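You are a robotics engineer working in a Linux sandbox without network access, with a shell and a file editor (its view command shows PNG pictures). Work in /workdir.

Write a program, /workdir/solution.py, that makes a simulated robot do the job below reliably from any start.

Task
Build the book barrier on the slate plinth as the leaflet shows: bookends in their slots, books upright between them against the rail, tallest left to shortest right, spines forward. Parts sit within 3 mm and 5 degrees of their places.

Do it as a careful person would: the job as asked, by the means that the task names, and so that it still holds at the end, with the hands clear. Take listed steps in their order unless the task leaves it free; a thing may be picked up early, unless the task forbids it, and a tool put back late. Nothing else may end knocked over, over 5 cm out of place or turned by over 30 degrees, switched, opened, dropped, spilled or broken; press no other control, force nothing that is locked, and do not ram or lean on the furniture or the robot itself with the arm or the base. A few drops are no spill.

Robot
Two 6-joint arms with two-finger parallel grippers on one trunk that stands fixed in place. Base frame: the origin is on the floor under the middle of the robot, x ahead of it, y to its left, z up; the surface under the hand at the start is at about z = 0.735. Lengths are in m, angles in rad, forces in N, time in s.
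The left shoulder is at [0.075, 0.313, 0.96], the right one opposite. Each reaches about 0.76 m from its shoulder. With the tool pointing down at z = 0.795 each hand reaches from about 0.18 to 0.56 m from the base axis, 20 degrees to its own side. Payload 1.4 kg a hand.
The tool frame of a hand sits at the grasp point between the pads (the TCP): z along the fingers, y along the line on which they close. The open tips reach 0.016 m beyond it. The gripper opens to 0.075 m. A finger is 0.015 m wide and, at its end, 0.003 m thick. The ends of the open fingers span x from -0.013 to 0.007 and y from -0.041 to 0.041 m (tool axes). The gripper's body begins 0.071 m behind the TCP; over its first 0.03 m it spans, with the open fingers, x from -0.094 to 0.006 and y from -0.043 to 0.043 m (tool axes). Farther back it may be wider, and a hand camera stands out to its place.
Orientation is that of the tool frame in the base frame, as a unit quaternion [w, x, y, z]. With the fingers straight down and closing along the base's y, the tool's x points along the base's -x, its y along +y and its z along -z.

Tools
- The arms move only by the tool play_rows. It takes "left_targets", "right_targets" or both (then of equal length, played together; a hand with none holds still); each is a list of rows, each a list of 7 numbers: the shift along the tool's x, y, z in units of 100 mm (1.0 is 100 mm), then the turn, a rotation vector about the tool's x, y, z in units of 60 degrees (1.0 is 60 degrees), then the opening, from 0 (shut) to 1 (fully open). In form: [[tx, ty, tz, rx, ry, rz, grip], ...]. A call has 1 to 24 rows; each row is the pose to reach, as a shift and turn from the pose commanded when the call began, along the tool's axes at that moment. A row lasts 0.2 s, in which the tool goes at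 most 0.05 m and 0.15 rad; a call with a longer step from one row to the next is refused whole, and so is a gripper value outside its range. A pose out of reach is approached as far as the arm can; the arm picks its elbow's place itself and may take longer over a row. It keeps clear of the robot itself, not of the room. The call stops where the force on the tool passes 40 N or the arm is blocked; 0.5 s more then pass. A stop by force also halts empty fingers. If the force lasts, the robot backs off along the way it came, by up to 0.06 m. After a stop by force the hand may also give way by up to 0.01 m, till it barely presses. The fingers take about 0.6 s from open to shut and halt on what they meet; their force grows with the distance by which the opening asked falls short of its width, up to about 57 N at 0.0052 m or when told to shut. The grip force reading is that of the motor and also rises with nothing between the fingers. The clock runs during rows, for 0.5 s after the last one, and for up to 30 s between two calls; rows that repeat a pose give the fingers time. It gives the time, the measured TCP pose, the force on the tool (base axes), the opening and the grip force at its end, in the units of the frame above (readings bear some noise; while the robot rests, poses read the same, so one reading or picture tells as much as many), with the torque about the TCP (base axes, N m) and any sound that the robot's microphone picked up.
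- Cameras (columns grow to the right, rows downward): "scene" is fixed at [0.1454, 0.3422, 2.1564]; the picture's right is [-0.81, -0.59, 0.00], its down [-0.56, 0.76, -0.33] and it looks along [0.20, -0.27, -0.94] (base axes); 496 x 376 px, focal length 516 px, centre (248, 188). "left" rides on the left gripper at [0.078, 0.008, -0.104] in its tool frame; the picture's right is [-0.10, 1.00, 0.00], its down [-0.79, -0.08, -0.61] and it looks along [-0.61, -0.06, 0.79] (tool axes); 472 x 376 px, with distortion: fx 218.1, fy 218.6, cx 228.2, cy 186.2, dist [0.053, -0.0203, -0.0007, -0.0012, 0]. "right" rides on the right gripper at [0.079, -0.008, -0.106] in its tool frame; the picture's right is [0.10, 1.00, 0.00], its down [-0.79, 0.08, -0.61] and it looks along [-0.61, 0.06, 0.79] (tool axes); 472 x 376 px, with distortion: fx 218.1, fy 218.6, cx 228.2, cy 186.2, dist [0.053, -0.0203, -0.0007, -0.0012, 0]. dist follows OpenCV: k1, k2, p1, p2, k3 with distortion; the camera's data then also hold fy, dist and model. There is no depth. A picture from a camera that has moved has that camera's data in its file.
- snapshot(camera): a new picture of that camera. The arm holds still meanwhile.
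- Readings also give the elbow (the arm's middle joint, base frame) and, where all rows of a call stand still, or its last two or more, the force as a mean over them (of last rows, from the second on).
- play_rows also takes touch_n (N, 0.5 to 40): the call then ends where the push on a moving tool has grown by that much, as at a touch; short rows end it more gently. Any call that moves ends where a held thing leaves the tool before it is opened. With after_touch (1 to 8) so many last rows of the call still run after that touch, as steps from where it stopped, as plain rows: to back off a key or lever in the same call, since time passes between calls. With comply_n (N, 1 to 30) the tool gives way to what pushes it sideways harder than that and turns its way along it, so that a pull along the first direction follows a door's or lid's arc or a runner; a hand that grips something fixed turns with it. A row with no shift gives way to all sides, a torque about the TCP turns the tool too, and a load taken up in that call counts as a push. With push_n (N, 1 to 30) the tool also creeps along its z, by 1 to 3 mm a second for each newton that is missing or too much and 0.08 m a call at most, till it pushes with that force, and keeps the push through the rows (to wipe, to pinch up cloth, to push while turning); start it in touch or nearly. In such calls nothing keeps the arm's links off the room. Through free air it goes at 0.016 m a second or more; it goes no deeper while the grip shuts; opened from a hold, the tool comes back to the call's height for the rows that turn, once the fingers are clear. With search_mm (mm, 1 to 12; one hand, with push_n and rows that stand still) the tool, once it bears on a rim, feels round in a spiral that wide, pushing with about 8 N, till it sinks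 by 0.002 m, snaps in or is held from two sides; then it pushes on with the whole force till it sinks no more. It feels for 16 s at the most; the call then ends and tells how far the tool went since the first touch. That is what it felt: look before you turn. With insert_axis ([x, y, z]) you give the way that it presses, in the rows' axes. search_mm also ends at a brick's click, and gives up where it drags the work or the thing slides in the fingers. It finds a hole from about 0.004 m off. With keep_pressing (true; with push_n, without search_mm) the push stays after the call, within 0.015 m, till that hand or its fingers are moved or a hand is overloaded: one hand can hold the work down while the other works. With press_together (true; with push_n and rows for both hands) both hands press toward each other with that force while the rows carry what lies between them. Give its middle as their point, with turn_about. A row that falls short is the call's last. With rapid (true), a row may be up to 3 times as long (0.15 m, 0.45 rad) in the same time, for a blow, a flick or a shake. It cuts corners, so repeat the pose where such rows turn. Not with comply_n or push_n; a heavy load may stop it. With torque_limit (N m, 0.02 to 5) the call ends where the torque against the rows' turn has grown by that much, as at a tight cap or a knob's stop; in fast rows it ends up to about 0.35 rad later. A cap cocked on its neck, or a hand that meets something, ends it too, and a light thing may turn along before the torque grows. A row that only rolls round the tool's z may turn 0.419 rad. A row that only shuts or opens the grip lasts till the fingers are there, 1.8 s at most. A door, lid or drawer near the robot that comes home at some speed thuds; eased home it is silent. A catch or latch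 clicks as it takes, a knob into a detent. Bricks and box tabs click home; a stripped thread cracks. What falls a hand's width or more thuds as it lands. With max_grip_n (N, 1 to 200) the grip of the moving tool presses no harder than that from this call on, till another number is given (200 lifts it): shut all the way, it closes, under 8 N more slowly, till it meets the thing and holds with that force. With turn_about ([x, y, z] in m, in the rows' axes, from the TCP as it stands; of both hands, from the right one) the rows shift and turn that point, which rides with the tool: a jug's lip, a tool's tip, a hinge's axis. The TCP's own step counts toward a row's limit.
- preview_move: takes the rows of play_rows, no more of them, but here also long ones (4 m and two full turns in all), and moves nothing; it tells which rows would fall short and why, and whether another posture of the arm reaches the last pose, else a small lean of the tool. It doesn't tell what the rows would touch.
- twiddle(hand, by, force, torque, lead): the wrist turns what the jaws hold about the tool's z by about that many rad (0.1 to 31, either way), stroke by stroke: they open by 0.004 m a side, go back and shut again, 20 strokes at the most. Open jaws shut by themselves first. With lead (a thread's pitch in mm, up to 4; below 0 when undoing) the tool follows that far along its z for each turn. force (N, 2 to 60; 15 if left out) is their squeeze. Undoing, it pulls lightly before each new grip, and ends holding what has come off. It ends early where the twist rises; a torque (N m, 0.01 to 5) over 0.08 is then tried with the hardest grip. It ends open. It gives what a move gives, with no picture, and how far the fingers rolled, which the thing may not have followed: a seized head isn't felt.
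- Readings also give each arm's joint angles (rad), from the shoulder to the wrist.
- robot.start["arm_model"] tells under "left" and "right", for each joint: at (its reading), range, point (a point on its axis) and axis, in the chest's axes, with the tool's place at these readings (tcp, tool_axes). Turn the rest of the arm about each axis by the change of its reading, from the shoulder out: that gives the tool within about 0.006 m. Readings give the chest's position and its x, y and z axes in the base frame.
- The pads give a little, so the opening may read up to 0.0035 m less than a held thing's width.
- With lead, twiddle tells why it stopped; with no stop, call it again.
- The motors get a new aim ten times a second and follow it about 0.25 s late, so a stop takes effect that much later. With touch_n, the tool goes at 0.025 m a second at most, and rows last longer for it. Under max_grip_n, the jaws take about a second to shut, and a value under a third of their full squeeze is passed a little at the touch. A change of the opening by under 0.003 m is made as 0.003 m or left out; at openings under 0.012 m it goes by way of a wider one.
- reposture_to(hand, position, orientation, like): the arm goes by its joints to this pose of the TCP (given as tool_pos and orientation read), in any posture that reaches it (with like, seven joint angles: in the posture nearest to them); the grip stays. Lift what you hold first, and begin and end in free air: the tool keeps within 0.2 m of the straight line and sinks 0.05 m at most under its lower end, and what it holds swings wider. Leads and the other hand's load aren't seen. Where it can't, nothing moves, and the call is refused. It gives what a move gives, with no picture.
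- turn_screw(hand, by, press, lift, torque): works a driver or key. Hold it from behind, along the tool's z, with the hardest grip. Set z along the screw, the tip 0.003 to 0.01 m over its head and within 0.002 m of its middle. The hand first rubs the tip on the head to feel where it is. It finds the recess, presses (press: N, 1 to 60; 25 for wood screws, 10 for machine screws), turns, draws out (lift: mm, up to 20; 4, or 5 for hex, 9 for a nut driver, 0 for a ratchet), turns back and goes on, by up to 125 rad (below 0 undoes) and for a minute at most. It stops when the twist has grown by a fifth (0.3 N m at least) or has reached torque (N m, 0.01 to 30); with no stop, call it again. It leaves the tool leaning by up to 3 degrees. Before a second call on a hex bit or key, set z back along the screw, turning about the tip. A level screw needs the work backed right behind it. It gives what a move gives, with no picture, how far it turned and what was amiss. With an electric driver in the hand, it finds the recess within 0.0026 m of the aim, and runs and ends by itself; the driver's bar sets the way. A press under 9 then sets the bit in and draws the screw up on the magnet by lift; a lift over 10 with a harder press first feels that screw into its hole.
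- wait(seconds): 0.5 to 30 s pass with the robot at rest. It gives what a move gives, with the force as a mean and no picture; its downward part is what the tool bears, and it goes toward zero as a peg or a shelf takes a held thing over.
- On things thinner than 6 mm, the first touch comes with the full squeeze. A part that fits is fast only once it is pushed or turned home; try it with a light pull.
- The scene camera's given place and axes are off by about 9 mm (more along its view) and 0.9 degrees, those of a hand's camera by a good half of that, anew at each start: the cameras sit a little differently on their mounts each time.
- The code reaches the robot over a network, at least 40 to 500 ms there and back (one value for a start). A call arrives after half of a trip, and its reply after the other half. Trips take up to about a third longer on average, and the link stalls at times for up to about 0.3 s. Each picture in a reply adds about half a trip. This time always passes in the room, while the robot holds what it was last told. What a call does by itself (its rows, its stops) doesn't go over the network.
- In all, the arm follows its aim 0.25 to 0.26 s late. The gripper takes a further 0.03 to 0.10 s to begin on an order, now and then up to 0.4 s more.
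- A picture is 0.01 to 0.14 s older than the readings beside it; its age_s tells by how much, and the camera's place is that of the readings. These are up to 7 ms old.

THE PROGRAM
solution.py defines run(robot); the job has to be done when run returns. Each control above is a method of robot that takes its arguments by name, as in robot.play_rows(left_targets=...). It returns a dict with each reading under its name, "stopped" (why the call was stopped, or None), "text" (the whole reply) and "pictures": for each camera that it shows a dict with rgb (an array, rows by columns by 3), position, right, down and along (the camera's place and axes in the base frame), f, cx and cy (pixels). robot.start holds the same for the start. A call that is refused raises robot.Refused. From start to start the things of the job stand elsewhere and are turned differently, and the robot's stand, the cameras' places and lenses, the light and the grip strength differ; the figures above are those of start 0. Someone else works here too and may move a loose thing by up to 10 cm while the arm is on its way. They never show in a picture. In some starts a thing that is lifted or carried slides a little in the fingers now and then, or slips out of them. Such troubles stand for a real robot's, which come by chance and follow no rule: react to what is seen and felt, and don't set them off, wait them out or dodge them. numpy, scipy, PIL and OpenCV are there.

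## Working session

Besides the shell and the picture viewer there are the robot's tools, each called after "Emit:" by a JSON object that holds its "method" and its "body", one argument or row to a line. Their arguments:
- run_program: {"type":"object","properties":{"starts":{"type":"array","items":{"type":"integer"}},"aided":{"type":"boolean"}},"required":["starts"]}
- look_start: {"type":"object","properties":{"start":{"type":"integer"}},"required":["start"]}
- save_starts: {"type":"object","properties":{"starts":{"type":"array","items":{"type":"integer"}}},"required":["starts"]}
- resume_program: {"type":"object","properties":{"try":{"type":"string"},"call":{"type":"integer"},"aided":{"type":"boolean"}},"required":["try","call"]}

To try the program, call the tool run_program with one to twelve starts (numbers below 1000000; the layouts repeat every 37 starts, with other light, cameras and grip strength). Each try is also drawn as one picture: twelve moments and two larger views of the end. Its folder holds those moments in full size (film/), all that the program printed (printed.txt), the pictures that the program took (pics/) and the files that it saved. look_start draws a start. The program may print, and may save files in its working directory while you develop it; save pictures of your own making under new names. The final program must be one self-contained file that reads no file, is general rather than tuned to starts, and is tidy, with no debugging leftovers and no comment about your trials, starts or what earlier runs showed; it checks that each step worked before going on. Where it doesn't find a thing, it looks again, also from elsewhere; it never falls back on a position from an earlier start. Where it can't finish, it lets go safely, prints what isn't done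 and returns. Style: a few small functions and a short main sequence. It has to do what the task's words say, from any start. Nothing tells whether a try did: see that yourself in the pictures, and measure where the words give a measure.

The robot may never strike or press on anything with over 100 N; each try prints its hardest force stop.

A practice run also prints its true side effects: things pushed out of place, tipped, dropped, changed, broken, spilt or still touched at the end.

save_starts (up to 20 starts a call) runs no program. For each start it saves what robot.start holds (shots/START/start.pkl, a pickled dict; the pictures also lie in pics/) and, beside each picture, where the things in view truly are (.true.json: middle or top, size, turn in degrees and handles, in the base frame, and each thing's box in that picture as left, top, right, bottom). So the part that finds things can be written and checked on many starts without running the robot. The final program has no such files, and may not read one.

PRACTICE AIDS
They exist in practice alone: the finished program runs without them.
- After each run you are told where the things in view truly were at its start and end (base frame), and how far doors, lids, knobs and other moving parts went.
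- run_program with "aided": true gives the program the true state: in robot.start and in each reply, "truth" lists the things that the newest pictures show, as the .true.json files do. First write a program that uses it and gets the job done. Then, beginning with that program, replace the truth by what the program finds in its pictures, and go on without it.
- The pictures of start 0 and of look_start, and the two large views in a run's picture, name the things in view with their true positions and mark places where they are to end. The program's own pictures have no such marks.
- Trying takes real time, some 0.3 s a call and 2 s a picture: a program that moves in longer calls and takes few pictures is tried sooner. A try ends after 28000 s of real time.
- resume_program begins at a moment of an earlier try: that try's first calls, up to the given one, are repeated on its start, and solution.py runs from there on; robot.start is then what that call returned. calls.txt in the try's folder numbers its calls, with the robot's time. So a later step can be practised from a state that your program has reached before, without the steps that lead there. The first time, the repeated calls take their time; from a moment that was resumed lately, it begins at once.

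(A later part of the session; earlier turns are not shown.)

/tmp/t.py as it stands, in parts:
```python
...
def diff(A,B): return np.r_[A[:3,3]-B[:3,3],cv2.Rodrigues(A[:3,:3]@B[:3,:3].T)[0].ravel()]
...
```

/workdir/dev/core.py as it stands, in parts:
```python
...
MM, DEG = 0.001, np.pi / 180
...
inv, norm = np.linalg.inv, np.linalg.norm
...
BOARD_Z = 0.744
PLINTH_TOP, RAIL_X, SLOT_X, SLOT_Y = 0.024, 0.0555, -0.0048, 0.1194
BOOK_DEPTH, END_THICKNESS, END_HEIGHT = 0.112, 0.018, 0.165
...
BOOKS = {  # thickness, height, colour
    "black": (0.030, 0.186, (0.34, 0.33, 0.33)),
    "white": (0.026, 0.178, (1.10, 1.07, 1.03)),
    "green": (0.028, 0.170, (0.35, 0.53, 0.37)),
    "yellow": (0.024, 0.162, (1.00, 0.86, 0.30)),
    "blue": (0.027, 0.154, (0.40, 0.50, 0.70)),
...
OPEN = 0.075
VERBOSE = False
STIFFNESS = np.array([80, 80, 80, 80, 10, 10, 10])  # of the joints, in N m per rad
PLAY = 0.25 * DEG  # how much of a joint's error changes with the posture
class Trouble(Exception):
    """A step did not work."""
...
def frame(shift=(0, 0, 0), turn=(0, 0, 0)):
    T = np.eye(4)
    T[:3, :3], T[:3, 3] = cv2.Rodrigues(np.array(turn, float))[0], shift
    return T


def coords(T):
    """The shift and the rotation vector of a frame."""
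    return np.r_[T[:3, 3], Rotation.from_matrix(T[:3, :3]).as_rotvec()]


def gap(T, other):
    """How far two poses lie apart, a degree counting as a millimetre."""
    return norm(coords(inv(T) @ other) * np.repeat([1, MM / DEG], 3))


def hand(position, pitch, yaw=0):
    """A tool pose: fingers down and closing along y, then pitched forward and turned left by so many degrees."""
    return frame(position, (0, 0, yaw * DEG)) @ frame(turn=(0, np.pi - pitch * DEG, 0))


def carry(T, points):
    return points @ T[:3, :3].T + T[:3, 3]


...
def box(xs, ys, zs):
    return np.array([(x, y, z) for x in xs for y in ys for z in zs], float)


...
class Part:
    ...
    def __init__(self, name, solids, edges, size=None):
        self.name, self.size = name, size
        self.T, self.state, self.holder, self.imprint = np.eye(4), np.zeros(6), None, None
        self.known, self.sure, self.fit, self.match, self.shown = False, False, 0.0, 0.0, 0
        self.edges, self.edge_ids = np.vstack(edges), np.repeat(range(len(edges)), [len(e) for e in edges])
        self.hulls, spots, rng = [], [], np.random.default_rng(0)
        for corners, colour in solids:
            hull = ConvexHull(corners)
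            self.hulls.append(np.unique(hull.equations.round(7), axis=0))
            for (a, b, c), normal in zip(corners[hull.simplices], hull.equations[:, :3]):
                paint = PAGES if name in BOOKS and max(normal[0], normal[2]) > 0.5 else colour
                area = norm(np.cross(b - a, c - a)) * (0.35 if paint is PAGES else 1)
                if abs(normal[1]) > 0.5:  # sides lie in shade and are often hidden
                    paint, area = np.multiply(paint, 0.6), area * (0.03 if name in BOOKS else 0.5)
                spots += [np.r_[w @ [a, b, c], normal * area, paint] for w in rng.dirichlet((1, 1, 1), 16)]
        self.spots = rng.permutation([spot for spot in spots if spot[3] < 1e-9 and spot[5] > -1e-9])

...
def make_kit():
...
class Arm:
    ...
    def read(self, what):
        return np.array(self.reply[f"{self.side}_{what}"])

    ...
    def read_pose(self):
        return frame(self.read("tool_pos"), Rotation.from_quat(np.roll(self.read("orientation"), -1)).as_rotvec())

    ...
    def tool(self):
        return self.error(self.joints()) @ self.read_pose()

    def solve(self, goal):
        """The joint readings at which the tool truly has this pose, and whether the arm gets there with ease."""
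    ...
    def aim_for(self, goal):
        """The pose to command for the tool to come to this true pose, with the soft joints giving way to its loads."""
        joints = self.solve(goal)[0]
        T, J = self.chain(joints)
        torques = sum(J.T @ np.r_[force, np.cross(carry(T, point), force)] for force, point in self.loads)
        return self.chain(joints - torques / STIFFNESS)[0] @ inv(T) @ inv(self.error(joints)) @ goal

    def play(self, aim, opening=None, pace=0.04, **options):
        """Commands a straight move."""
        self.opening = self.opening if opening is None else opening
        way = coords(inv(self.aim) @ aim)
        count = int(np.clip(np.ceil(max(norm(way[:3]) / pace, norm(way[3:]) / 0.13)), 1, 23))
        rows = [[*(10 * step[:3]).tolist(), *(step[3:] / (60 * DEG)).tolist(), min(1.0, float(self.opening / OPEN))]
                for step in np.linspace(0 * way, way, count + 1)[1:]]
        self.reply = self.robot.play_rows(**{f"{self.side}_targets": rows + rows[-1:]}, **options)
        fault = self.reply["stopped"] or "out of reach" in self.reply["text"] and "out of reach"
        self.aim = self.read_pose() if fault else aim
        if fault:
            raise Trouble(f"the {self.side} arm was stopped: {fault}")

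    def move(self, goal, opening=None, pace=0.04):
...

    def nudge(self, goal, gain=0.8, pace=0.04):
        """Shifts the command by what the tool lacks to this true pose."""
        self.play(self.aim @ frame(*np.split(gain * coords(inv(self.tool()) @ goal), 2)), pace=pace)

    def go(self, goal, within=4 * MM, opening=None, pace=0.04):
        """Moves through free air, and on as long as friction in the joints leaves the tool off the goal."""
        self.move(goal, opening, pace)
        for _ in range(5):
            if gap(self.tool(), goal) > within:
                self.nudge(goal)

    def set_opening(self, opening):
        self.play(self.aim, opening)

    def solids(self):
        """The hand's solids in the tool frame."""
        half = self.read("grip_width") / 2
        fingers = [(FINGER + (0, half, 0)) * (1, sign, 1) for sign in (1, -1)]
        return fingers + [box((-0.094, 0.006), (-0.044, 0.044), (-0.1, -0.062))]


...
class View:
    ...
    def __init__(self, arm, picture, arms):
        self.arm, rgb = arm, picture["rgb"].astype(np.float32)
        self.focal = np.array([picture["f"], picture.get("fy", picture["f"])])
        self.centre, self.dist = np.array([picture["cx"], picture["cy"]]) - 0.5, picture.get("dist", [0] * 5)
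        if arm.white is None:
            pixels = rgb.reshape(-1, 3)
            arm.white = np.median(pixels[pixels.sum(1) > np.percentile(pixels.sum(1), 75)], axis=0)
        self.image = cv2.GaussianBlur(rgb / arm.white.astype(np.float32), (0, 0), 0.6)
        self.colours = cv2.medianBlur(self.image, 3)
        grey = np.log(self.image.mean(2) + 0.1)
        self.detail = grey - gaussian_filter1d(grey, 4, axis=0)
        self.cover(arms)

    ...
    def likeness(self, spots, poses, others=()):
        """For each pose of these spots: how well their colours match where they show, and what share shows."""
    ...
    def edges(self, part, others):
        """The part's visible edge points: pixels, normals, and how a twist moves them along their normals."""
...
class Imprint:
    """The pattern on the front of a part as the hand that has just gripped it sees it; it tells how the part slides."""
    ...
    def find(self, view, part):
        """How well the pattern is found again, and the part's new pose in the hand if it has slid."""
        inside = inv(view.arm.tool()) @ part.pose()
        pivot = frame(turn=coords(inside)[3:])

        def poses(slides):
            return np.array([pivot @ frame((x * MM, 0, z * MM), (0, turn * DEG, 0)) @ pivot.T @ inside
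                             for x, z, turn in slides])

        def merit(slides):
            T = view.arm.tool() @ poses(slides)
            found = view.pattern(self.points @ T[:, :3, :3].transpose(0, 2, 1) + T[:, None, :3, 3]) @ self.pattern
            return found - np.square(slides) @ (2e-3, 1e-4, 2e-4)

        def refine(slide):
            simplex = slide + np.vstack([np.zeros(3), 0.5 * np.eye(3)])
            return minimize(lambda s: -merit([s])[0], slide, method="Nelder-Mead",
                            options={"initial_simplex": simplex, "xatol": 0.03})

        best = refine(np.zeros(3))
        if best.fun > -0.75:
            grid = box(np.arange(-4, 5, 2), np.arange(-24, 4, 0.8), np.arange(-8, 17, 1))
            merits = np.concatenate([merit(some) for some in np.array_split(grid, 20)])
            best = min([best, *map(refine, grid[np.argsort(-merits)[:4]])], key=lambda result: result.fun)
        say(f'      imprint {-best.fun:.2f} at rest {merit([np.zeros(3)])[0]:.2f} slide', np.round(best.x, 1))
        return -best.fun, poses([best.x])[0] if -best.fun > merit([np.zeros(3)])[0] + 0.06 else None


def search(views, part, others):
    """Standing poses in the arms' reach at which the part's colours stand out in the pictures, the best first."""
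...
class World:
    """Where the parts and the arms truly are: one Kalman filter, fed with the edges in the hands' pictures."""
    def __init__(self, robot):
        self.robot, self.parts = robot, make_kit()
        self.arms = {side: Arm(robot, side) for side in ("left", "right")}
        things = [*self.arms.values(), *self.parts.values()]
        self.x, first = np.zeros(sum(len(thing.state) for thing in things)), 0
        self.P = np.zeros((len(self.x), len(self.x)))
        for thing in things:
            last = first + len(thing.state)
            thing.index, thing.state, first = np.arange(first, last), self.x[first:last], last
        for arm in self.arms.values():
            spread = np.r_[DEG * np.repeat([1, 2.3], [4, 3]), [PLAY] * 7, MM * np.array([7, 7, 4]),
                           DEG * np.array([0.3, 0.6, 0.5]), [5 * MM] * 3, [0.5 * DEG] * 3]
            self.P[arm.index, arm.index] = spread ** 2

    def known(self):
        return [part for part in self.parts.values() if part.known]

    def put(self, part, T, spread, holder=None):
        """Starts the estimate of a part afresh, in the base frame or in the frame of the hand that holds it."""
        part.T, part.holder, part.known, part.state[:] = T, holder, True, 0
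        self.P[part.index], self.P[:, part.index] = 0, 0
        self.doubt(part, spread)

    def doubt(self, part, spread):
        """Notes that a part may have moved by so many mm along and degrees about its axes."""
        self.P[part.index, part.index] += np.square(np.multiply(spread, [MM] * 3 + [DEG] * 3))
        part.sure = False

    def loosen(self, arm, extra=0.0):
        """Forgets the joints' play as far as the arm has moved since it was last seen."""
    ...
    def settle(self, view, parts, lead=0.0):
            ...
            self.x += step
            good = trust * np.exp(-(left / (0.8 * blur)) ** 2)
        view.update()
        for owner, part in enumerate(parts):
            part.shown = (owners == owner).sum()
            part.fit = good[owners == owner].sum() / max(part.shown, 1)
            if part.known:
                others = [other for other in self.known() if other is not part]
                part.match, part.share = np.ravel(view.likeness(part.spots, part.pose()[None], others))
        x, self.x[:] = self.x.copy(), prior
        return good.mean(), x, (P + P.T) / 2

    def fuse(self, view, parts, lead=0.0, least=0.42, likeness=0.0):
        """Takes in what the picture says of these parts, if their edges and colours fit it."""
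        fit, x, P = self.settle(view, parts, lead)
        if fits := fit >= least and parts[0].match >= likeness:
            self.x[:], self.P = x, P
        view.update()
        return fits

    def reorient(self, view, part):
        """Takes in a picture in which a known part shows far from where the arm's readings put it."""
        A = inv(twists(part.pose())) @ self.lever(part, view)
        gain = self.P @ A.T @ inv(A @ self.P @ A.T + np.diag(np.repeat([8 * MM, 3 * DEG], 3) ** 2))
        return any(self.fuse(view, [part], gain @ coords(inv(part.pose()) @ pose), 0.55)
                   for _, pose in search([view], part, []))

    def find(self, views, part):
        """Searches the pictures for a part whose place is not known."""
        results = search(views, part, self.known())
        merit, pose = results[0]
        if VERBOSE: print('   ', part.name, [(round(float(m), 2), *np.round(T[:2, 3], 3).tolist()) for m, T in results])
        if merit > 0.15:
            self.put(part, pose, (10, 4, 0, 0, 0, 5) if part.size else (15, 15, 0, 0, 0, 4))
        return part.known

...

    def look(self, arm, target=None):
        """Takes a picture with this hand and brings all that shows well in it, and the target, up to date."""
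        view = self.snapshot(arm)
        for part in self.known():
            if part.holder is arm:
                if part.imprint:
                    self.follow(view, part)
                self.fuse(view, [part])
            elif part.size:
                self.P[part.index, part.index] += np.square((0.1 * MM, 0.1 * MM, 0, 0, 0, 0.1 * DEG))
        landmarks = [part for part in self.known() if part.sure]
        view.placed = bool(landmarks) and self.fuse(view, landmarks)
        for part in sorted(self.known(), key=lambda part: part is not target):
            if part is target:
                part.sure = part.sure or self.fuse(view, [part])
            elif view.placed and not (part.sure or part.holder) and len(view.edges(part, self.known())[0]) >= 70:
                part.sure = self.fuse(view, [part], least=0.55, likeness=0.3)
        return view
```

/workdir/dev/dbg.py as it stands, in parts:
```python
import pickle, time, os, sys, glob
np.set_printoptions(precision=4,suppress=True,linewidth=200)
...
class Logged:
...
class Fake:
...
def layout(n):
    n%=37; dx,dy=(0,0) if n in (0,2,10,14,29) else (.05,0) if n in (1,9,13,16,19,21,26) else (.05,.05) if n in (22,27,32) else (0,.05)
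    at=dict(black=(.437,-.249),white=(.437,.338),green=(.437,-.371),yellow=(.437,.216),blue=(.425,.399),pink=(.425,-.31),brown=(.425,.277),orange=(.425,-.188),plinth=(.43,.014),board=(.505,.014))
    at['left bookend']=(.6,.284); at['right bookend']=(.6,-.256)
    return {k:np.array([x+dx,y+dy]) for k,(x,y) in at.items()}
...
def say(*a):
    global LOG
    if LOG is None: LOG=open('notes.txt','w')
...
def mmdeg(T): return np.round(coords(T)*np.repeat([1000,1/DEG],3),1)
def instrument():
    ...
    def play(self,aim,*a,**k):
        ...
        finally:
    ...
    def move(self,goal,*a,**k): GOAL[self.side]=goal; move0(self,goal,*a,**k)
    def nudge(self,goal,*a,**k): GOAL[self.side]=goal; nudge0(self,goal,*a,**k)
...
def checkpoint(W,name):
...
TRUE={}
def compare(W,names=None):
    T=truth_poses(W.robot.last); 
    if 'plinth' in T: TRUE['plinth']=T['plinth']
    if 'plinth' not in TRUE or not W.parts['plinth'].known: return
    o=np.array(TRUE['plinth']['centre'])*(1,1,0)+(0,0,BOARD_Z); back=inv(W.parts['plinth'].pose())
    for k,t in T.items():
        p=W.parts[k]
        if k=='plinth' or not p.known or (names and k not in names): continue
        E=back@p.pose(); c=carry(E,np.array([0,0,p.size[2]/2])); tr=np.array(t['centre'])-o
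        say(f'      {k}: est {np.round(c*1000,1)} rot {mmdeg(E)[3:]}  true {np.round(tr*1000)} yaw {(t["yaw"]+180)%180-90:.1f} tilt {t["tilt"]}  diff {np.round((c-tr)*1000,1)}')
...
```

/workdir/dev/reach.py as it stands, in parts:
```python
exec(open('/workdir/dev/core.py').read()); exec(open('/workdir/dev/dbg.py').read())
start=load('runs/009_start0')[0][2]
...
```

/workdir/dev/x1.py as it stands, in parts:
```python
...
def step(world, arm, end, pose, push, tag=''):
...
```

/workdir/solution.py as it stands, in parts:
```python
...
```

```bash
cd /workdir; cp dev/core.py dev/core_old.py; cp dev/task.py dev/task_old.py; python - <<'EOF'
s=open('dev/core.py').read()
def rep(a,b):
    global s
    assert s.count(a)==1,(a,s.count(a))
    s=s.replace(a,b)
s='''"""Builds the book barrier: the left bookend, the books from the tallest to the shortest, the right bookend.

The hand cameras match models of the parts to their pictures, which also corrects the arms' readings.
Books are stood on the plinth sticking out and then pushed to the rail; bookends go in corner first.
"""
from contextlib import suppress

'''+s
rep("VERBOSE = False\n","")
rep("        say(f'      imprint {-best.fun:.2f} at rest {merit([np.zeros(3)])[0]:.2f} slide', np.round(best.x, 1))\n","")
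rep('''        results = search(views, part, self.known())
        merit, pose = results[0]
        if VERBOSE: print('   ', part.name, [(round(float(m), 2), *np.round(T[:2, 3], 3).tolist()) for m, T in results])
''','''        merit, pose = search(views, part, self.known())[0]
''')
rep("PLINTH_TOP, RAIL_X, SLOT_X, SLOT_Y = 0.024, 0.0555, -0.0048, 0.1194","PLINTH_TOP, RAIL_X, SLOT_X, SLOT_Y, SLOT_DEPTH = 0.024, 0.0555, -0.0048, 0.1194, 0.013")
rep('''        self.T, self.state, self.holder, self.imprint = np.eye(4), np.zeros(6), None, None
        self.known, self.sure, self.fit, self.match, self.shown = False, False, 0.0, 0.0, 0
''','''        self.T, self.state = np.eye(4), np.zeros(6)  # its pose, and the filter's correction to it
        self.holder, self.imprint, self.origin = None, None, None
        self.known, self.sure, self.fixed = False, False, size is None
        self.shown, self.fit, self.match = 0, 0.0, 0.0  # edge points in the last picture, and how well it agreed
''')
rep('''        fault = self.reply["stopped"] or "out of reach" in self.reply["text"] and "out of reach"
        self.aim = self.read_pose() if fault else aim
        if fault:
            raise Trouble(f"the {self.side} arm was stopped: {fault}")
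''','''        if self.reply["stopped"]:
            self.aim = self.read_pose()
            raise Trouble(self.reply["stopped"])
        self.aim = self.aim_for(self.tool()) if "out of reach" in self.reply["text"] else aim
        if gap(self.aim, aim) > 15 * MM:
            raise Trouble(f"the {self.side} arm cannot reach")
''')
rep('''    def play(self, aim, opening=None, pace=0.04, **options):
        """Commands a straight move."""''','''    def play(self, aim, opening=None, pace=0.04):
        """Commands a straight move, at most so far in each row."""''')
rep("rows + rows[-1:]}, **options)","rows + rows[-1:]})")
rep('''    def nudge(self, goal, gain=0.8, pace=0.04):
        """Shifts the command by what the tool lacks to this true pose."""
        self.play(self.aim @ frame(*np.split(gain * coords(inv(self.tool()) @ goal), 2)), pace=pace)
''','''    def nudge(self, goal):
        """Shifts the command by most of what the tool lacks to this true pose."""
        self.play(self.aim @ frame(*np.split(0.8 * coords(inv(self.tool()) @ goal), 2)))
''')
rep('''        for _ in range(5):
            if gap(self.tool(), goal) > within:
                self.nudge(goal)
''','''        for most in (0.04, 0.03, 0.02, 0.012):
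            if gap(self.tool(), goal) > most:
                raise Trouble(f"the {self.side} arm is held back")
            if gap(self.tool(), goal) > within:
                self.nudge(goal)
''')
rep('''        self.arm, rgb = arm, picture["rgb"].astype(np.float32)
''','''        self.arm, self.placed, rgb = arm, False, picture["rgb"].astype(np.float32)
''')
rep("part.match, part.share = np.ravel(view.likeness(part.spots, part.pose()[None], others))","part.match = view.likeness(part.spots, part.pose()[None], others)[0][0]")
rep('''    def look(self, arm, target=None):''','''    def look(self, arm, target=None, least=0.42, likeness=0.0):''')
rep("            elif part.size:\n","            elif not part.fixed:\n")
rep("part.sure = part.sure or self.fuse(view, [part])","part.sure = part.sure or self.fuse(view, [part], 0.0, least, likeness)")
open('dev/core.py','w').write(s.rstrip('\n')+'\n\n\n')
EOF
cat > dev/task.py <<'EOF'
# ---------------------------------------------------------------- getting about

CELL, HEADROOM, TALLEST = 0.004, 0.025, 0.21
CAMERA = box((0.06, 0.096), (-0.024, 0.024), (-0.124, -0.086))
LOOKOUTS = (((0.34, 0.08, 1.02), 15, 0), ((0.40, 0.04, 1.0), 28, 25), ((0.30, 0.22, 1.0), 30, 0),
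            ((0.32, 0.40, 1.03), 22, -15))  # the left hand's position, pitch and yaw
BY_CLARITY = ("yellow", "orange", "blue", "green", "pink", "brown", "black", "white", "left bookend", "right bookend")


def shifted(T, x=0.0, y=0.0, z=0.0):
    return frame((x, y, z)) @ T


def cells(points):
    return tuple(np.moveaxis(((points[..., :2] + (0, 0.8)) / CELL).astype(int).clip(0, 399), -1, 0))


def skyline(world):
    """A map of how high things stand, widened by a margin; a missing part might stand anywhere."""
    heights = np.full((400, 400), BOARD_Z + TALLEST * bool(world.missing()))
    for part in world.known():
        if not part.holder:
            points = carry(part.pose(), part.edges[:, :3])
            np.maximum.at(heights, cells(points), points[:, 2])
    return cv2.dilate(heights, np.ones((9, 9)))


def route(world, arm, goal):
    """The stops on the shortest way to a pose that leads the hand and its load over all that stands between."""
    start, heights = arm.tool(), skyline(world)
    bulk = [((corners[:, None] + corners) / 2).reshape(-1, 3) for corners in (*arm.solids(), CAMERA)]
    bulk += [carry(inv(start) @ part.pose(), part.edges[::5, :3]) for part in world.known() if part.holder is arm]
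    bulk = np.unique(np.vstack(bulk).round(3), axis=0)

    def level(A, B):
        points = np.linspace(*[carry(shifted(T, z=-T[2, 3]), bulk) for T in (A, B)], int(gap(A, B) / 0.02) + 2)
        return (heights[cells(points)] - points[..., 2]).max() + HEADROOM

    def raised(T, z):
        return shifted(T, z=z - T[2, 3])

    middle, routes = start @ frame(*np.split(coords(inv(start) @ goal) / 2, 2)), []
    around = box(np.arange(-0.15, 0.16, 0.05), np.arange(-0.2, 0.21, 0.04), [0])
    for via in (start, goal, *[shifted(middle, *step) for step in around if middle[0, 3] + step[0] > 0.32]):
        first, second = level(start, via), level(via, goal)
        stops = [raised(start, max(start[2, 3], first)), raised(via, max(first, second, min(start[2, 3], goal[2, 3]))),
                 raised(goal, max(goal[2, 3], second))]
        routes.append((norm(np.diff(np.array([start, *stops, goal])[:, :3, 3], axis=0), axis=1).sum(), stops))
    for _, stops in sorted(routes, key=lambda way: way[0]):
        stops = [T for T, last in zip(stops, [start, *stops]) if min(gap(T, last), gap(T, goal)) > 5 * MM]
        if all(arm.solve(T)[1] for T in stops):
            return stops
    raise Trouble(f"the {arm.side} arm finds no free way")


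def travel(world, arm, goal, opening=None, within=10 * MM):
    for stop in route(world, arm, goal):
        arm.go(stop, 10 * MM)
    arm.go(goal, within, opening)


def nearer_arm(world, part):
    return world.arms["left" if part.pose()[1, 3] > world.plinth.pose()[1, 3] else "right"]


def clear_hands(world):
    """Puts down whatever the hands hold and takes them out of the way."""
    for part in world.known():
        if part.holder:
            put_back(world, part.holder, part)
    for arm in world.arms.values():
        aside, arm.loads = hand((0.30, arm.sign * 0.38, 1.03), 40), []
        if arm.opening == 0:
            arm.set_opening(0.045)
        if gap(arm.tool(), aside) > 0.08:
            travel(world, arm, aside, OPEN)


# ---------------------------------------------------------------- finding the parts

def confirm(world, arm, part, spread, likeness=0.1):
    """Measures a part that may be off by so much, and makes sure that it is still there."""
    world.doubt(part, spread)
    world.look(arm, part, 0.55, likeness)
    if not part.sure:
        raise Trouble(f"the {part.name} is not where it was")


def inspect(world, part):
    """Looks at a part from close by and above, and forgets its place unless it shows there."""
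    arm = nearer_arm(world, part)
    over = hand((-0.086, 0, 0.225), 30) if part.name in BOOKS else hand((-0.06, 0, 0.215), 45)
    travel(world, arm, frame(part.pose()[:3, 3]) @ over, OPEN)
    with suppress(Trouble):
        confirm(world, arm, part, (10, 4, 0, 0, 0, 4), 0.2)
    part.known = part.sure


def survey(world, shift):
    """Looks over the table with both hands and searches the pictures for the missing parts."""
    plinth, views = world.plinth, []
    for arm in world.arms.values():
        clear_hands(world)
        for (x, y, z), pitch, yaw in LOOKOUTS:
            travel(world, arm, hand((x + shift, arm.sign * (y + shift), z), pitch, arm.sign * yaw), OPEN)
            view = world.look(arm)
            if not plinth.known and world.find([view], plinth):
                plinth.known = plinth.sure = view.placed = world.fuse(view, [plinth], least=0.55)
            elif plinth.known and not view.placed:
                view.placed = world.reorient(view, plinth)
            views.append(view)
    found = [part for part in map(world.parts.get, BY_CLARITY) if not part.known and world.find(views, part)]
    for part in sorted(found, key=lambda part: abs(abs(part.pose()[1, 3] - plinth.pose()[1, 3]) - 0.29)):
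        if part.name in BOOKS and not part.sure:
            inspect(world, part)


def locate(world, part):
    """Makes sure of where a part stands; searches the table, anew from other places, for all that is missing."""
    for shift in (0, 0.02, -0.02, 0.04):
        if world.missing():
            survey(world, shift)
        if part.known:
            inspect(world, part)
        if not world.missing():
            return
    raise Trouble(f"cannot find the {', '.join(world.missing())}")


# ---------------------------------------------------------------- handling

def places():
    """Where the parts belong, in the plinth's frame and in the leaflet's order."""
    found, y = {"left bookend": frame((SLOT_X, SLOT_Y, PLINTH_TOP - SLOT_DEPTH))}, SLOT_Y - END_THICKNESS / 2
    slack = (2 * y - sum(book[0] for book in BOOKS.values())) / (len(BOOKS) + 1)
    for name, (thickness, _, _) in BOOKS.items():
        y -= slack + thickness
        found[name] = frame((RAIL_X - BOOK_DEPTH / 2, y + thickness / 2, PLINTH_TOP))
    return found | {"right bookend": shifted(found["left bookend"], y=-2 * SLOT_Y)}


PLACES = places()


def offset(world, part):
    """How a part lies against its place, in mm and degrees."""
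    return coords(inv(world.plinth.pose() @ PLACES[part.name]) @ part.pose()) / np.repeat([MM, DEG], 3)


def in_place(world, part):
    return part.known and (np.abs(offset(world, part)) < (3, 3, 3.5, 5, 5, 5)).all()


def standing(world, T):
    """The upright pose on the plinth or the board under this one."""
    on_plinth = (np.abs((inv(world.plinth.pose()) @ T)[:2, 3]) < (0.066, 0.146)).all()
    return frame((*T[:2, 3], BOARD_Z + PLINTH_TOP * on_plinth), (0, 0, np.arctan2(T[1, 0], T[0, 0])))


def weight(part):
    return 5600 * np.prod(part.size) if part.name in BOOKS else 5.4


def bear(arm, part, push=(0, 0, 0), at=(0, 0, 0)):
    """Lets the arm's commands allow for a held part's weight, and for a push that it is to give with a point of it."""
    middle = (0, 0, part.size[2] / 2) if part.name in BOOKS else (0.009, 0, 0.07)
    points = carry(inv(arm.tool()) @ part.pose(), np.array([middle, at]))
    arm.loads = list(zip(-np.array([(0, 0, weight(part)), push]), points))


def bringing(arm, part, T):
    """The tool's pose that brings the held part to this pose."""
    return T @ inv(part.pose()) @ arm.tool()


def grips(arm, part):
    return abs(arm.read("grip_width") - part.size[1]) < 3.5 * MM


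def pick_up(world, arm, part):
    """Shuts the hand on a part, which the pads turn and shift into line, and sees that it comes up."""
    arm.set_opening(0)
    if not grips(arm, part):
        raise Trouble(f"the hand did not close on the {part.name}")
    part.origin, part.imprint, inside = part.pose(), None, inv(arm.tool()) @ part.pose()
    inside = frame(inside[:3, 3] * (1, 0, 1), (0, np.arctan2(inside[0, 2], inside[0, 0]), 0))
    world.put(part, inside, (0.7, 0.4, 0.5, 0.4, 0.3, 0.4), arm)
    part.imprint = Imprint(world.look(arm), part)
    bear(arm, part)
    arm.move(shifted(arm.tool(), z=0.016), pace=0.01)
    world.loosen(arm, 0.2 * DEG)
    world.look(arm)


def bring(world, arm, part, place):
    """Carries the held part to a pose over the plinth, and watches it in the fingers at each stop."""
    for _ in range(8):
        goal, grip = bringing(arm, part, world.plinth.pose() @ place), part.T
        for stop in (*route(world, arm, goal), goal):
            bear(arm, part)
            arm.go(stop, 8 * MM)
            world.look(arm)
            if gap(part.T, grip) > 3 * MM:
                break
        else:
            return
    raise Trouble(f"the {part.name} keeps sliding")


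def let_go(world, arm, part):
    """Opens the hand on a part that stands."""
    arm.loads = []
    arm.move(arm.tool(), pace=0.01)
    T = standing(world, part.pose())
    arm.set_opening(part.size[1] + 0.016)
    world.put(part, T, (2, 0.7, 0, 0, 0, 0.7))


def put_back(world, arm, part):
    """Stands a part where it was taken from, a bookend beside its holder, unless it has left the fingers."""
    if grips(arm, part):
        goal = bringing(arm, part, part.origin)
        if norm((goal - arm.tool())[:2, 3]) > 0.025:
            goal = shifted(goal, y=0 if part.name in BOOKS else 0.04 * arm.sign)
            bear(arm, part)
            travel(world, arm, shifted(goal, z=0.02))
        arm.loads = []
        arm.move(goal, pace=0.01)
    let_go(world, arm, part)


# ---------------------------------------------------------------- books

PITCH, GRIP_HEIGHT, FINGERTIP = 48, 0.108, 0.017  # at this pitch the tips lie so far ahead of the TCP


def at_spine(book, depth, lift=0.0):
    """The tool's pose with the TCP so deep inside a book's spine."""
    return book.pose() @ hand((depth - BOOK_DEPTH / 2, 0, GRIP_HEIGHT + lift), PITCH)


def grip_book(world, arm, book):
    travel(world, arm, at_spine(book, -0.028, 0.012), book.size[1] + 0.016, 4 * MM)
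    confirm(world, arm, book, (6, 3, 0, 0, 0, 1.5))
    arm.go(at_spine(book, 0.006), 2.5 * MM, pace=0.012)
    pick_up(world, arm, book)


def stick_out(arm, book):
    """How far a held book must stand out of the row for the fingers to stay clear of its neighbour."""
    return max((inv(book.pose()) @ arm.tool())[0, 3] + BOOK_DEPTH / 2 + FINGERTIP + 0.006, 0.027)


def set_down(world, arm, book):
    """Stands the held book in its lane, in small hops until it is right."""
    correction = np.array([0, 1.5, 0, 0, 0, 0])
    for hop in range(9):
        out = stick_out(arm, book)
        target = shifted(PLACES[book.name], -out) @ frame(*np.split(correction * np.repeat([MM, DEG], 3), 2))
        goal = bringing(arm, book, world.plinth.pose() @ target)
        bear(arm, book)
        arm.move(shifted(goal, 0, -0.006, 0.01))
        arm.move(goal, pace=0.005)
        arm.loads = []
        arm.move(shifted(goal, z=-0.002), pace=0.01)
        seen = world.look(arm).placed
        off = offset(world, book) + (out / MM, 0, 0, 0, 0, 0)
        if seen and (np.abs(off) < np.multiply((3, 0.8, 2.5, 1.2, 2.5, 1.2), 1 + 0.2 * hop)).all():
            break
        correction -= 0.65 * off.clip(-4, 4) * (1, 1, 0, 1, 0, 1)
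    let_go(world, arm, book)
    arm.go(at_spine(book, -FINGERTIP - 0.01, 0.004), 3 * MM, pace=0.015)
    world.look(arm, book)
    if not book.sure or abs(offset(world, book)[1]) > 3:
        raise Trouble(f"the {book.name} book does not stand in its lane")


def push_home(world, arm, book):
    """Pushes a standing book against the rail with two fingertips, steering by what the camera sees."""
    arm.set_opening(0.012)
    arm.go(at_spine(book, -FINGERTIP - 0.004), 1.8 * MM)
    touch, side = inv(book.pose()) @ at_spine(book, -FINGERTIP), 0.0
    touch[1, 3] = (inv(book.pose()) @ arm.tool())[1, 3]
    arm.loads = [(np.array([-0.6 * weight(book), 0, 0]), np.array([-0.007, 0, 0.016]))]
    for ahead in (-20, -12, -4, 5):
        if ahead > offset(world, book)[0]:
            arm.move(shifted(world.plinth.pose() @ PLACES[book.name] @ touch, ahead * MM, side * MM), pace=0.005)
            world.put(book, standing(world, arm.tool() @ inv(touch)), (2, 1.5, 0, 0, 0, 1))
            world.look(arm, book)
            off = offset(world, book)
            side -= 0.8 * (off[1] - off[5] * DEG * BOOK_DEPTH / 2 / MM)
    arm.loads = []
    arm.move(at_spine(book, -FINGERTIP - 0.03, 0.01), pace=0.015)
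    world.doubt(book, (1.5, 1, 0, 0, 0, 0.5))
    world.look(arm, book)
    if not book.sure or offset(world, book)[0] < -1.5:
        raise Trouble(f"the {book.name} book is not seen at the rail")


def place_book(world, book):
    arm, (ahead, aside, *_) = nearer_arm(world, book), offset(world, book)
    if ahead > -22 and abs(aside) < 8:  # too deep in the row to be gripped
        travel(world, arm, at_spine(book, -FINGERTIP - 0.012, 0.004), book.size[1] + 0.016, 3 * MM)
        confirm(world, arm, book, (3, 1.5, 0, 0, 0, 1))
    else:
        grip_book(world, arm, book)
        bring(world, arm, book, shifted(PLACES[book.name], -0.03, -0.022, 0.026))
        set_down(world, arm, book)
    push_home(world, arm, book)


# ---------------------------------------------------------------- bookends

def grip_end(world, arm, end):
    arm.go(end.pose() @ hand((-0.02, 0, END_HEIGHT + 0.005), 45))
    confirm(world, arm, end, (6, 3, 0, 0, 0, 1.5))
    arm.go(end.pose() @ hand((0.017, 0, END_HEIGHT - 0.009), 45), 2 * MM, 0.04, pace=0.012)
    pick_up(world, arm, end)


def tilted(sign, x, y, z, pitch=4, lean=8, yaw=0):
    """A bookend's pose, tipped back and outward, with its lowest corner so many mm back, outward and up
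    from that corner of the slot's rim."""
    corner = frame((0.045, sign * END_THICKNESS / 2, 0))
    at = frame((SLOT_X + x * MM, sign * (SLOT_Y + y * MM), PLINTH_TOP + z * MM))
    return at @ corner @ frame(turn=DEG * np.array([-sign * lean, pitch, yaw])) @ inv(corner)


def insert(world, arm, end):
    """Drops a corner of the held bookend into its slot, presses it into the slot's corner and sets it upright."""
    def press(pose, back=0.0, outward=0.0, down=2.0):
        bear(arm, end, (back, arm.sign * outward, -down), (0.045, arm.sign * END_THICKNESS / 2, 0))
        arm.move(bringing(arm, end, world.plinth.pose() @ tilted(arm.sign, *pose)), pace=0.005)

    def depths():
        world.look(arm)
        foot = box((-0.045, 0.045), (-END_THICKNESS / 2, END_THICKNESS / 2), [0])
        return (PLINTH_TOP - carry(inv(world.plinth.pose()) @ end.pose(), foot)[:, 2]) / MM

    for inward, outward in ((5, 1.5), (8, 2), (3, 2.5), (12, 2.5), (18, 2)):
        bring(world, arm, end, tilted(arm.sign, -8, 14, 20))
        press((-8, 5, 6), down=0)
        press((-8, -inward, 4), down=0)
        press((-8, -inward, -1), down=1.5)
        press((-8, 0, -4, 4, 7), outward=outward)
        if depths().max() < 3:
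            continue
        press((0, 0, -5, 4, 3), back=2.5, outward=0.3)
        press((0, 0, -7, 2, 1), back=2)
        for yaw, back in ((0, 0), (1.5, 2), (-1.5, 2), (0, -1)):
            press((0, 0, -8, 0, 0, yaw), back)
            if depths().min() > 4:
                return
    raise Trouble(f"the {end.name} does not go into its slot")


def place_end(world, end):
    arm = world.arms[end.name.split()[0]]
    if not in_place(world, end):
        grip_end(world, arm, end)
        insert(world, arm, end)
        bear(arm, end)
        arm.move(arm.tool(), pace=0.005)
        arm.set_opening(END_THICKNESS + 0.016)
        arm.loads = []
        world.put(end, world.plinth.pose() @ PLACES[end.name], (0.4, 0.4, 4, 1.5, 1.5, 0.4))
        arm.move(shifted(arm.tool(), -0.03, 0, 0.04))
        world.look(arm, end)
    if not (end.sure and in_place(world, end)):
        raise Trouble(f"the {end.name} is not seated")


# ---------------------------------------------------------------- the job

def install(world, part):
    """Gets a part into its place, starting over where a step fails."""
    for _ in range(6):
        try:
            clear_hands(world)
            locate(world, part)
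            (place_book if part.name in BOOKS else place_end)(world, part)
            part.fixed = True
            return
        except Trouble as trouble:
            print(f"Starting over with the {part.name}: {trouble}.")
    raise Trouble(f"the {part.name} could not be placed")


def review(world):
    """Measures the finished row once more from the front, each half with the hand on its side."""
    for arm in world.arms.values():
        clear_hands(world)
        travel(world, arm, world.plinth.pose() @ hand((-0.125, arm.sign * 0.06, 0.16), 45), OPEN)
        half = [world.parts[name] for name, place in PLACES.items() if place[1, 3] * arm.sign > 0]
        for part in half:
            world.doubt(part, (1, 1, 0, 0, 0, 0))
        view = world.look(arm)
        for part in half:
            part.fixed = part.sure = part.sure or world.fuse(view, [part])


def run(robot):
    world = World(robot)
    try:
        for name in PLACES:
            install(world, world.parts[name])
        review(world)
    except (Trouble, robot.Refused) as trouble:
        print(f"Stopped: {trouble}.")
    with suppress(Trouble, robot.Refused):
        clear_hands(world)
    undone = [name for name in PLACES if not (world.parts[name].fixed and in_place(world, world.parts[name]))]
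    print(f"Not seen in place: {', '.join(undone)}." if undone else "The barrier stands; all parts are in place.")
EOF
python - <<'EOF'
s=open('/workdir/dev/core.py').read()
s=s.replace('''        self.robot, self.parts = robot, make_kit()
''','''        self.robot, self.parts = robot, make_kit()
        self.plinth = self.parts["plinth"]
''')
s=s.replace('''        return [part for part in self.parts.values() if part.known]
''','''        return [part for part in self.parts.values() if part.known]

    def missing(self):
        return [name for name, part in self.parts.items() if not part.known]
''')
open('/workdir/dev/core.py','w').write(s)
s=open('/workdir/dev/dbg.py').read()
s+='''
def hooks():
    g=globals(); instrument()
    def wrap(name,before=None,after=None):
        f=g[name]
        def w(*a,**k):
            say('>>',name,*[x.name for x in a if isinstance(x,Part)])
            if before: before(*a)
            try: r=f(*a,**k)
            except Trouble as t:
                say('!!',name,t); raise
            if after: after(*a)
            return r
        g[name]=w
    def done(W,part):
        say('== done',part.name,np.round(offset(W,part),1),f'cpu {time.process_time():.0f} wall {time.time()-T0:.0f}'); checkpoint(W,part.name.split()[0])
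    wrap('install',after=done)
    for n in ('survey','inspect','grip_book','grip_end','pick_up','bring','set_down','push_home','insert','put_back','let_go'): wrap(n)
    wrap('review',after=lambda W:[say('== review',k,np.round(offset(W,W.parts[k]),1),W.parts[k].fixed,W.parts[k].shown,round(W.parts[k].fit,2)) for k in PLACES])
    look1=World.look
    def look(self,arm,target=None,*a,**k):
        v=look1(self,arm,target,*a,**k)
        for p in self.known():
            if p.holder is arm or p is target:
                if self.plinth.known and abs(offset(self,p)[1])<40: say('      off',p.name,np.round(offset(self,p),1))
                compare(self,[p.name])
        return v
    World.look=look
    find0=Imprint.find
    def find(self,view,part):
        was=inv(view.arm.tool())@part.pose(); r=find0(self,view,part)
        say(f'      imprint {r[0]:.2f}','' if r[1] is None else f'SLID {mmdeg(inv(was)@r[1])}'); return r
    Imprint.find=find
    search0=search
    def srch(views,part,others):
        r=search0(views,part,others); say('      search',part.name,[(round(float(m),2),*np.round(T[:2,3],3).tolist()) for m,T in r]); return r
    g['search']=srch
    p0=print
    def pr(*a,**k): p0(*a,**k); say('PRINT',*a)
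    g['print']=pr
T0=time.time()
'''
s=s.replace("if 'plinth' in T: TRUE['plinth']=T['plinth']","""if 'plinth' in T: TRUE['plinth']=T['plinth']
    m=re.search(r'start(\\d+)$',os.getcwd())
    if m and 'plinth' not in TRUE: TRUE['plinth']=dict(centre=[*layout(int(m[1]))['plinth'],0.77])""").replace("import pickle, time, os, sys, glob","import pickle, time, os, sys, glob, re")
open('/workdir/dev/dbg.py','w').write(s)
EOF
cat > dev/build.sh <<'EOF'
#!/bin/bash
# build.sh final | debug
cd /workdir
cat dev/core.py dev/task.py > dev/final.py
if [ "$1" = final ]; then cp dev/final.py solution.py; else
{ cat dev/final.py; echo; cat dev/dbg.py; cat <<'EOT'
_run=run
def run(robot):
    hooks(); _run(Logged(robot))
EOT
} > solution.py; fi
python -m py_compile solution.py && wc -l solution.py
EOF
chmod +x dev/build.sh; dev/build.sh debug; python -m pyflakes dev/final.py 2>&1 | head
```

```text
1257 solution.py
python3.13: No module named pyflakes
```

Emit:
{"method": "run_program", "body": {
  "starts": [22,3],
  "aided": true
}}

```text
start 22: the program crashed; ended at 0 s after 0 calls; force stops 0; side effects: none; picture: runs/022_start22/film.png
truly, at the start (base frame, m): granite bookend middle [0.65, 0.334, 0.826], turned -90.0 degrees; granite bookend middle [0.65, -0.206, 0.826], turned -90.0 degrees; black pocket book middle [0.487, -0.199, 0.837], turned -90.0 degrees; white pocket book middle [0.487, 0.388, 0.833], turned -90.0 degrees; green pocket book middle [0.487, -0.321, 0.829], turned -90.0 degrees; yellow pocket book middle [0.487, 0.266, 0.825], turned -90.0 degrees; blue pocket book middle [0.475, 0.449, 0.821], turned -90.0 degrees; pink pocket book middle [0.475, -0.26, 0.817], turned -90.0 degrees; brown pocket book middle [0.475,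 0.327, 0.813], turned -90.0 degrees; orange pocket book middle [0.475, -0.138, 0.809], turned -90.0 degrees; brown shipping box back bottom flap middle [0.411, -0.241, 0.612], turned to 0.0 degrees (shut 90.0, open 0.0)
truly, at the end (base frame, m): granite bookend middle [0.65, 0.334, 0.826], turned -90.0 degrees; granite bookend middle [0.65, -0.206, 0.826], turned -90.0 degrees; black pocket book middle [0.487, -0.199, 0.837], turned -90.0 degrees; white pocket book middle [0.487, 0.388, 0.833], turned -90.0 degrees; green pocket book middle [0.487, -0.321, 0.829], turned -90.0 degrees; yellow pocket book middle [0.487, 0.266, 0.825], turned -90.0 degrees; blue pocket book middle [0.475, 0.449, 0.821], turned -90.0 degrees; pink pocket book middle [0.475, -0.26, 0.817], turned -90.0 degrees; brown pocket book middle [0.475, 0.327, 0.813], turned -90.0 degrees; orange pocket book middle [0.475, -0.138, 0.809], turned -90.0 degrees; brown shipping box back bottom flap middle [0.411, -0.241, 0.612], turned to 0.0 degrees (shut 90.0, open 0.0)
truly, parts that move: brown shipping box back bottom flap turns from 90 (shut) to 0 (open) degrees: 0 at the start, 0 to 0 on the way, 0 at the end
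ne 1252, in pr
    def pr(*a,**k): p0(*a,**k); say('PRINT',*a)
                                ~~~^^^^^^^^^^^^
  File "solution.py", line 1134, in say
    print(*a,file=LOG); LOG.flush()
    ~~~~~^^^^^^^^^^^^^
  File "solution.py", line 1252, in pr
    def pr(*a,**k): p0(*a,**k); say('PRINT',*a)
                                ~~~^^^^^^^^^^^^
  File "solution.py", line 1134, in say
    print(*a,file=LOG); LOG.flush()
    ~~~~~^^^^^^^^^^^^^
  File "solution.py", line 1252, in pr
    def pr(*a,**k): p0(*a,**k); say('PRINT',*a)
                                ~~~^^^^^^^^^^^^
  File "solution.py", line 1134, in say
    print(*a,file=LOG); LOG.flush()
    ~~~~~^^^^^^^^^^^^^
  File "solution.py", line 1252, in pr
    def pr(*a,**k): p0(*a,**k); say('PRINT',*a)
                                ~~~^^^^^^^^^^^^
  File "solution.py", line 1134, in say
    print(*a,file=LOG); LOG.flush()
    ~~~~~^^^^^^^^^^^^^
  File "solution.py", line 1252, in pr
    def pr(*a,**k): p0(*a,**k); say('PRINT',*a)
                                ~~~^^^^^^^^^^^^
  File "solution.py", line 1134, in say
    print(*a,file=LOG); LOG.flush()
    ~~~~~^^^^^^^^^^^^^
  File "solution.py", line 1252, in pr
    def pr(*a,**k): p0(*a,**k); say('PRINT',*a)
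                                ~~~^^^^^^^^^^^^
  File "solution.py", line 1134, in say
    print(*a,file=LOG); LOG.flush()
    ~~~~~^^^^^^^^^^^^^
  File "solution.py", line 1252, in pr
    def pr(*a,**k): p0(*a,**k); say('PRINT',*a)
                                ~~~^^^^^^^^^^^^
  File "solution.py", line 1134, in say
    print(*a,file=LOG); LOG.flush()
    ~~~~~^^^^^^^^^^^^^
  File "solution.py", line 1252, in pr
    def pr(*a,**k): p0(*a,**k); say('PRINT',*a)
                                ~~~^^^^^^^^^^^^
  File "solution.py", line 1134, in say
    print(*a,file=LOG); LOG.flush()
    ~~~~~^^^^^^^^^^^^^
  File "solution.py", line 1252, in pr
    def pr(*a,**k): p0(*a,**k); say('PRINT',*a)
                                ~~~^^^^^^^^^^^^
  File "solution.py", line 1134, in say
    print(*a,file=LOG); LOG.flush()
    ~~~~~^^^^^^^^^^^^^
  File "solution.py", line 1252, in pr
    def pr(*a,**k): p0(*a,**k); say('PRINT',*a)
                                ~~~^^^^^^^^^^^^
  File "solution.py", line 1134, in say
    print(*a,file=LOG); LOG.flush()
    ~~~~~^^^^^^^^^^^^^
  File "solution.py", line 1252, in pr
    def pr(*a,**k): p0(*a,**k); say('PRINT',*a)
                                ~~~^^^^^^^^^^^^
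RecursionError: maximum recursion depth exceeded

start 3: the program crashed; ended at 0 s after 0 calls; force stops 0; side effects: none; picture: runs/022_start3/film.png
truly, at the start (base frame, m): granite bookend middle [0.6, 0.334, 0.826], turned -90.0 degrees; granite bookend middle [0.6, -0.206, 0.826], turned -90.0 degrees; black pocket book middle [0.437, -0.199, 0.837], turned -90.0 degrees; white pocket book middle [0.437, 0.388, 0.833], turned -90.0 degrees; green pocket book middle [0.437, -0.321, 0.829], turned -90.0 degrees; yellow pocket book middle [0.437, 0.266, 0.825], turned -90.0 degrees; blue pocket book middle [0.425, 0.449, 0.821], turned -90.0 degrees; pink pocket book middle [0.425, -0.26, 0.817], turned -90.0 degrees; brown pocket book middle [0.425, 0.327, 0.813], turned -90.0 degrees; orange pocket book middle [0.425, -0.138, 0.809], turned -90.0 degrees
truly, at the end (base frame, m): granite bookend middle [0.6, 0.334, 0.826], turned -90.0 degrees; granite bookend middle [0.6, -0.206, 0.826], turned -90.0 degrees; black pocket book middle [0.437, -0.199, 0.837], turned -90.0 degrees; white pocket book middle [0.437, 0.388, 0.833], turned -90.0 degrees; green pocket book middle [0.437, -0.321, 0.829], turned -90.0 degrees; yellow pocket book middle [0.437, 0.266, 0.825], turned -90.0 degrees; blue pocket book middle [0.425, 0.449, 0.821], turned -90.0 degrees; pink pocket book middle [0.425, -0.26, 0.817], turned -90.0 degrees; brown pocket book middle [0.425, 0.327, 0.813], turned -90.0 degrees; orange pocket book middle [0.425, -0.138, 0.809], turned -90.0 degrees
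ne 1252, in pr
    def pr(*a,**k): p0(*a,**k); say('PRINT',*a)
                                ~~~^^^^^^^^^^^^
  File "solution.py", line 1134, in say
    print(*a,file=LOG); LOG.flush()
    ~~~~~^^^^^^^^^^^^^
  File "solution.py", line 1252, in pr
    def pr(*a,**k): p0(*a,**k); say('PRINT',*a)
                                ~~~^^^^^^^^^^^^
  File "solution.py", line 1134, in say
    print(*a,file=LOG); LOG.flush()
    ~~~~~^^^^^^^^^^^^^
  File "solution.py", line 1252, in pr
    def pr(*a,**k): p0(*a,**k); say('PRINT',*a)
                                ~~~^^^^^^^^^^^^
  File "solution.py", line 1134, in say
    print(*a,file=LOG); LOG.flush()
    ~~~~~^^^^^^^^^^^^^
  File "solution.py", line 1252, in pr
    def pr(*a,**k): p0(*a,**k); say('PRINT',*a)
                                ~~~^^^^^^^^^^^^
  File "solution.py", line 1134, in say
    print(*a,file=LOG); LOG.flush()
    ~~~~~^^^^^^^^^^^^^
  File "solution.py", line 1252, in pr
    def pr(*a,**k): p0(*a,**k); say('PRINT',*a)
                                ~~~^^^^^^^^^^^^
  File "solution.py", line 1134, in say
    print(*a,file=LOG); LOG.flush()
    ~~~~~^^^^^^^^^^^^^
  File "solution.py", line 1252, in pr
    def pr(*a,**k): p0(*a,**k); say('PRINT',*a)
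                                ~~~^^^^^^^^^^^^
  File "solution.py", line 1134, in say
    print(*a,file=LOG); LOG.flush()
    ~~~~~^^^^^^^^^^^^^
  File "solution.py", line 1252, in pr
    def pr(*a,**k): p0(*a,**k); say('PRINT',*a)
                                ~~~^^^^^^^^^^^^
  File "solution.py", line 1134, in say
    print(*a,file=LOG); LOG.flush()
    ~~~~~^^^^^^^^^^^^^
  File "solution.py", line 1252, in pr
    def pr(*a,**k): p0(*a,**k); say('PRINT',*a)
                                ~~~^^^^^^^^^^^^
  File "solution.py", line 1134, in say
    print(*a,file=LOG); LOG.flush()
    ~~~~~^^^^^^^^^^^^^
  File "solution.py", line 1252, in pr
    def pr(*a,**k): p0(*a,**k); say('PRINT',*a)
                                ~~~^^^^^^^^^^^^
  File "solution.py", line 1134, in say
    print(*a,file=LOG); LOG.flush()
    ~~~~~^^^^^^^^^^^^^
  File "solution.py", line 1252, in pr
    def pr(*a,**k): p0(*a,**k); say('PRINT',*a)
                                ~~~^^^^^^^^^^^^
  File "solution.py", line 1134, in say
    print(*a,file=LOG); LOG.flush()
    ~~~~~^^^^^^^^^^^^^
  File "solution.py", line 1252, in pr
    def pr(*a,**k): p0(*a,**k); say('PRINT',*a)
                                ~~~^^^^^^^^^^^^
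RecursionError: maximum recursion depth exceeded
```

```bash
cd /workdir; sed -i "s/    print(\*a,file=LOG); LOG.flush()/    LOG.write(' '.join(map(str,a))+'\\\\n'); LOG.flush()/" dev/dbg.py; grep -n "LOG.write" dev/dbg.py; dev/build.sh debug
```

```text
54:    LOG.write(' '.join(map(str,a))+'\n'); LOG.flush()
1257 solution.py
```

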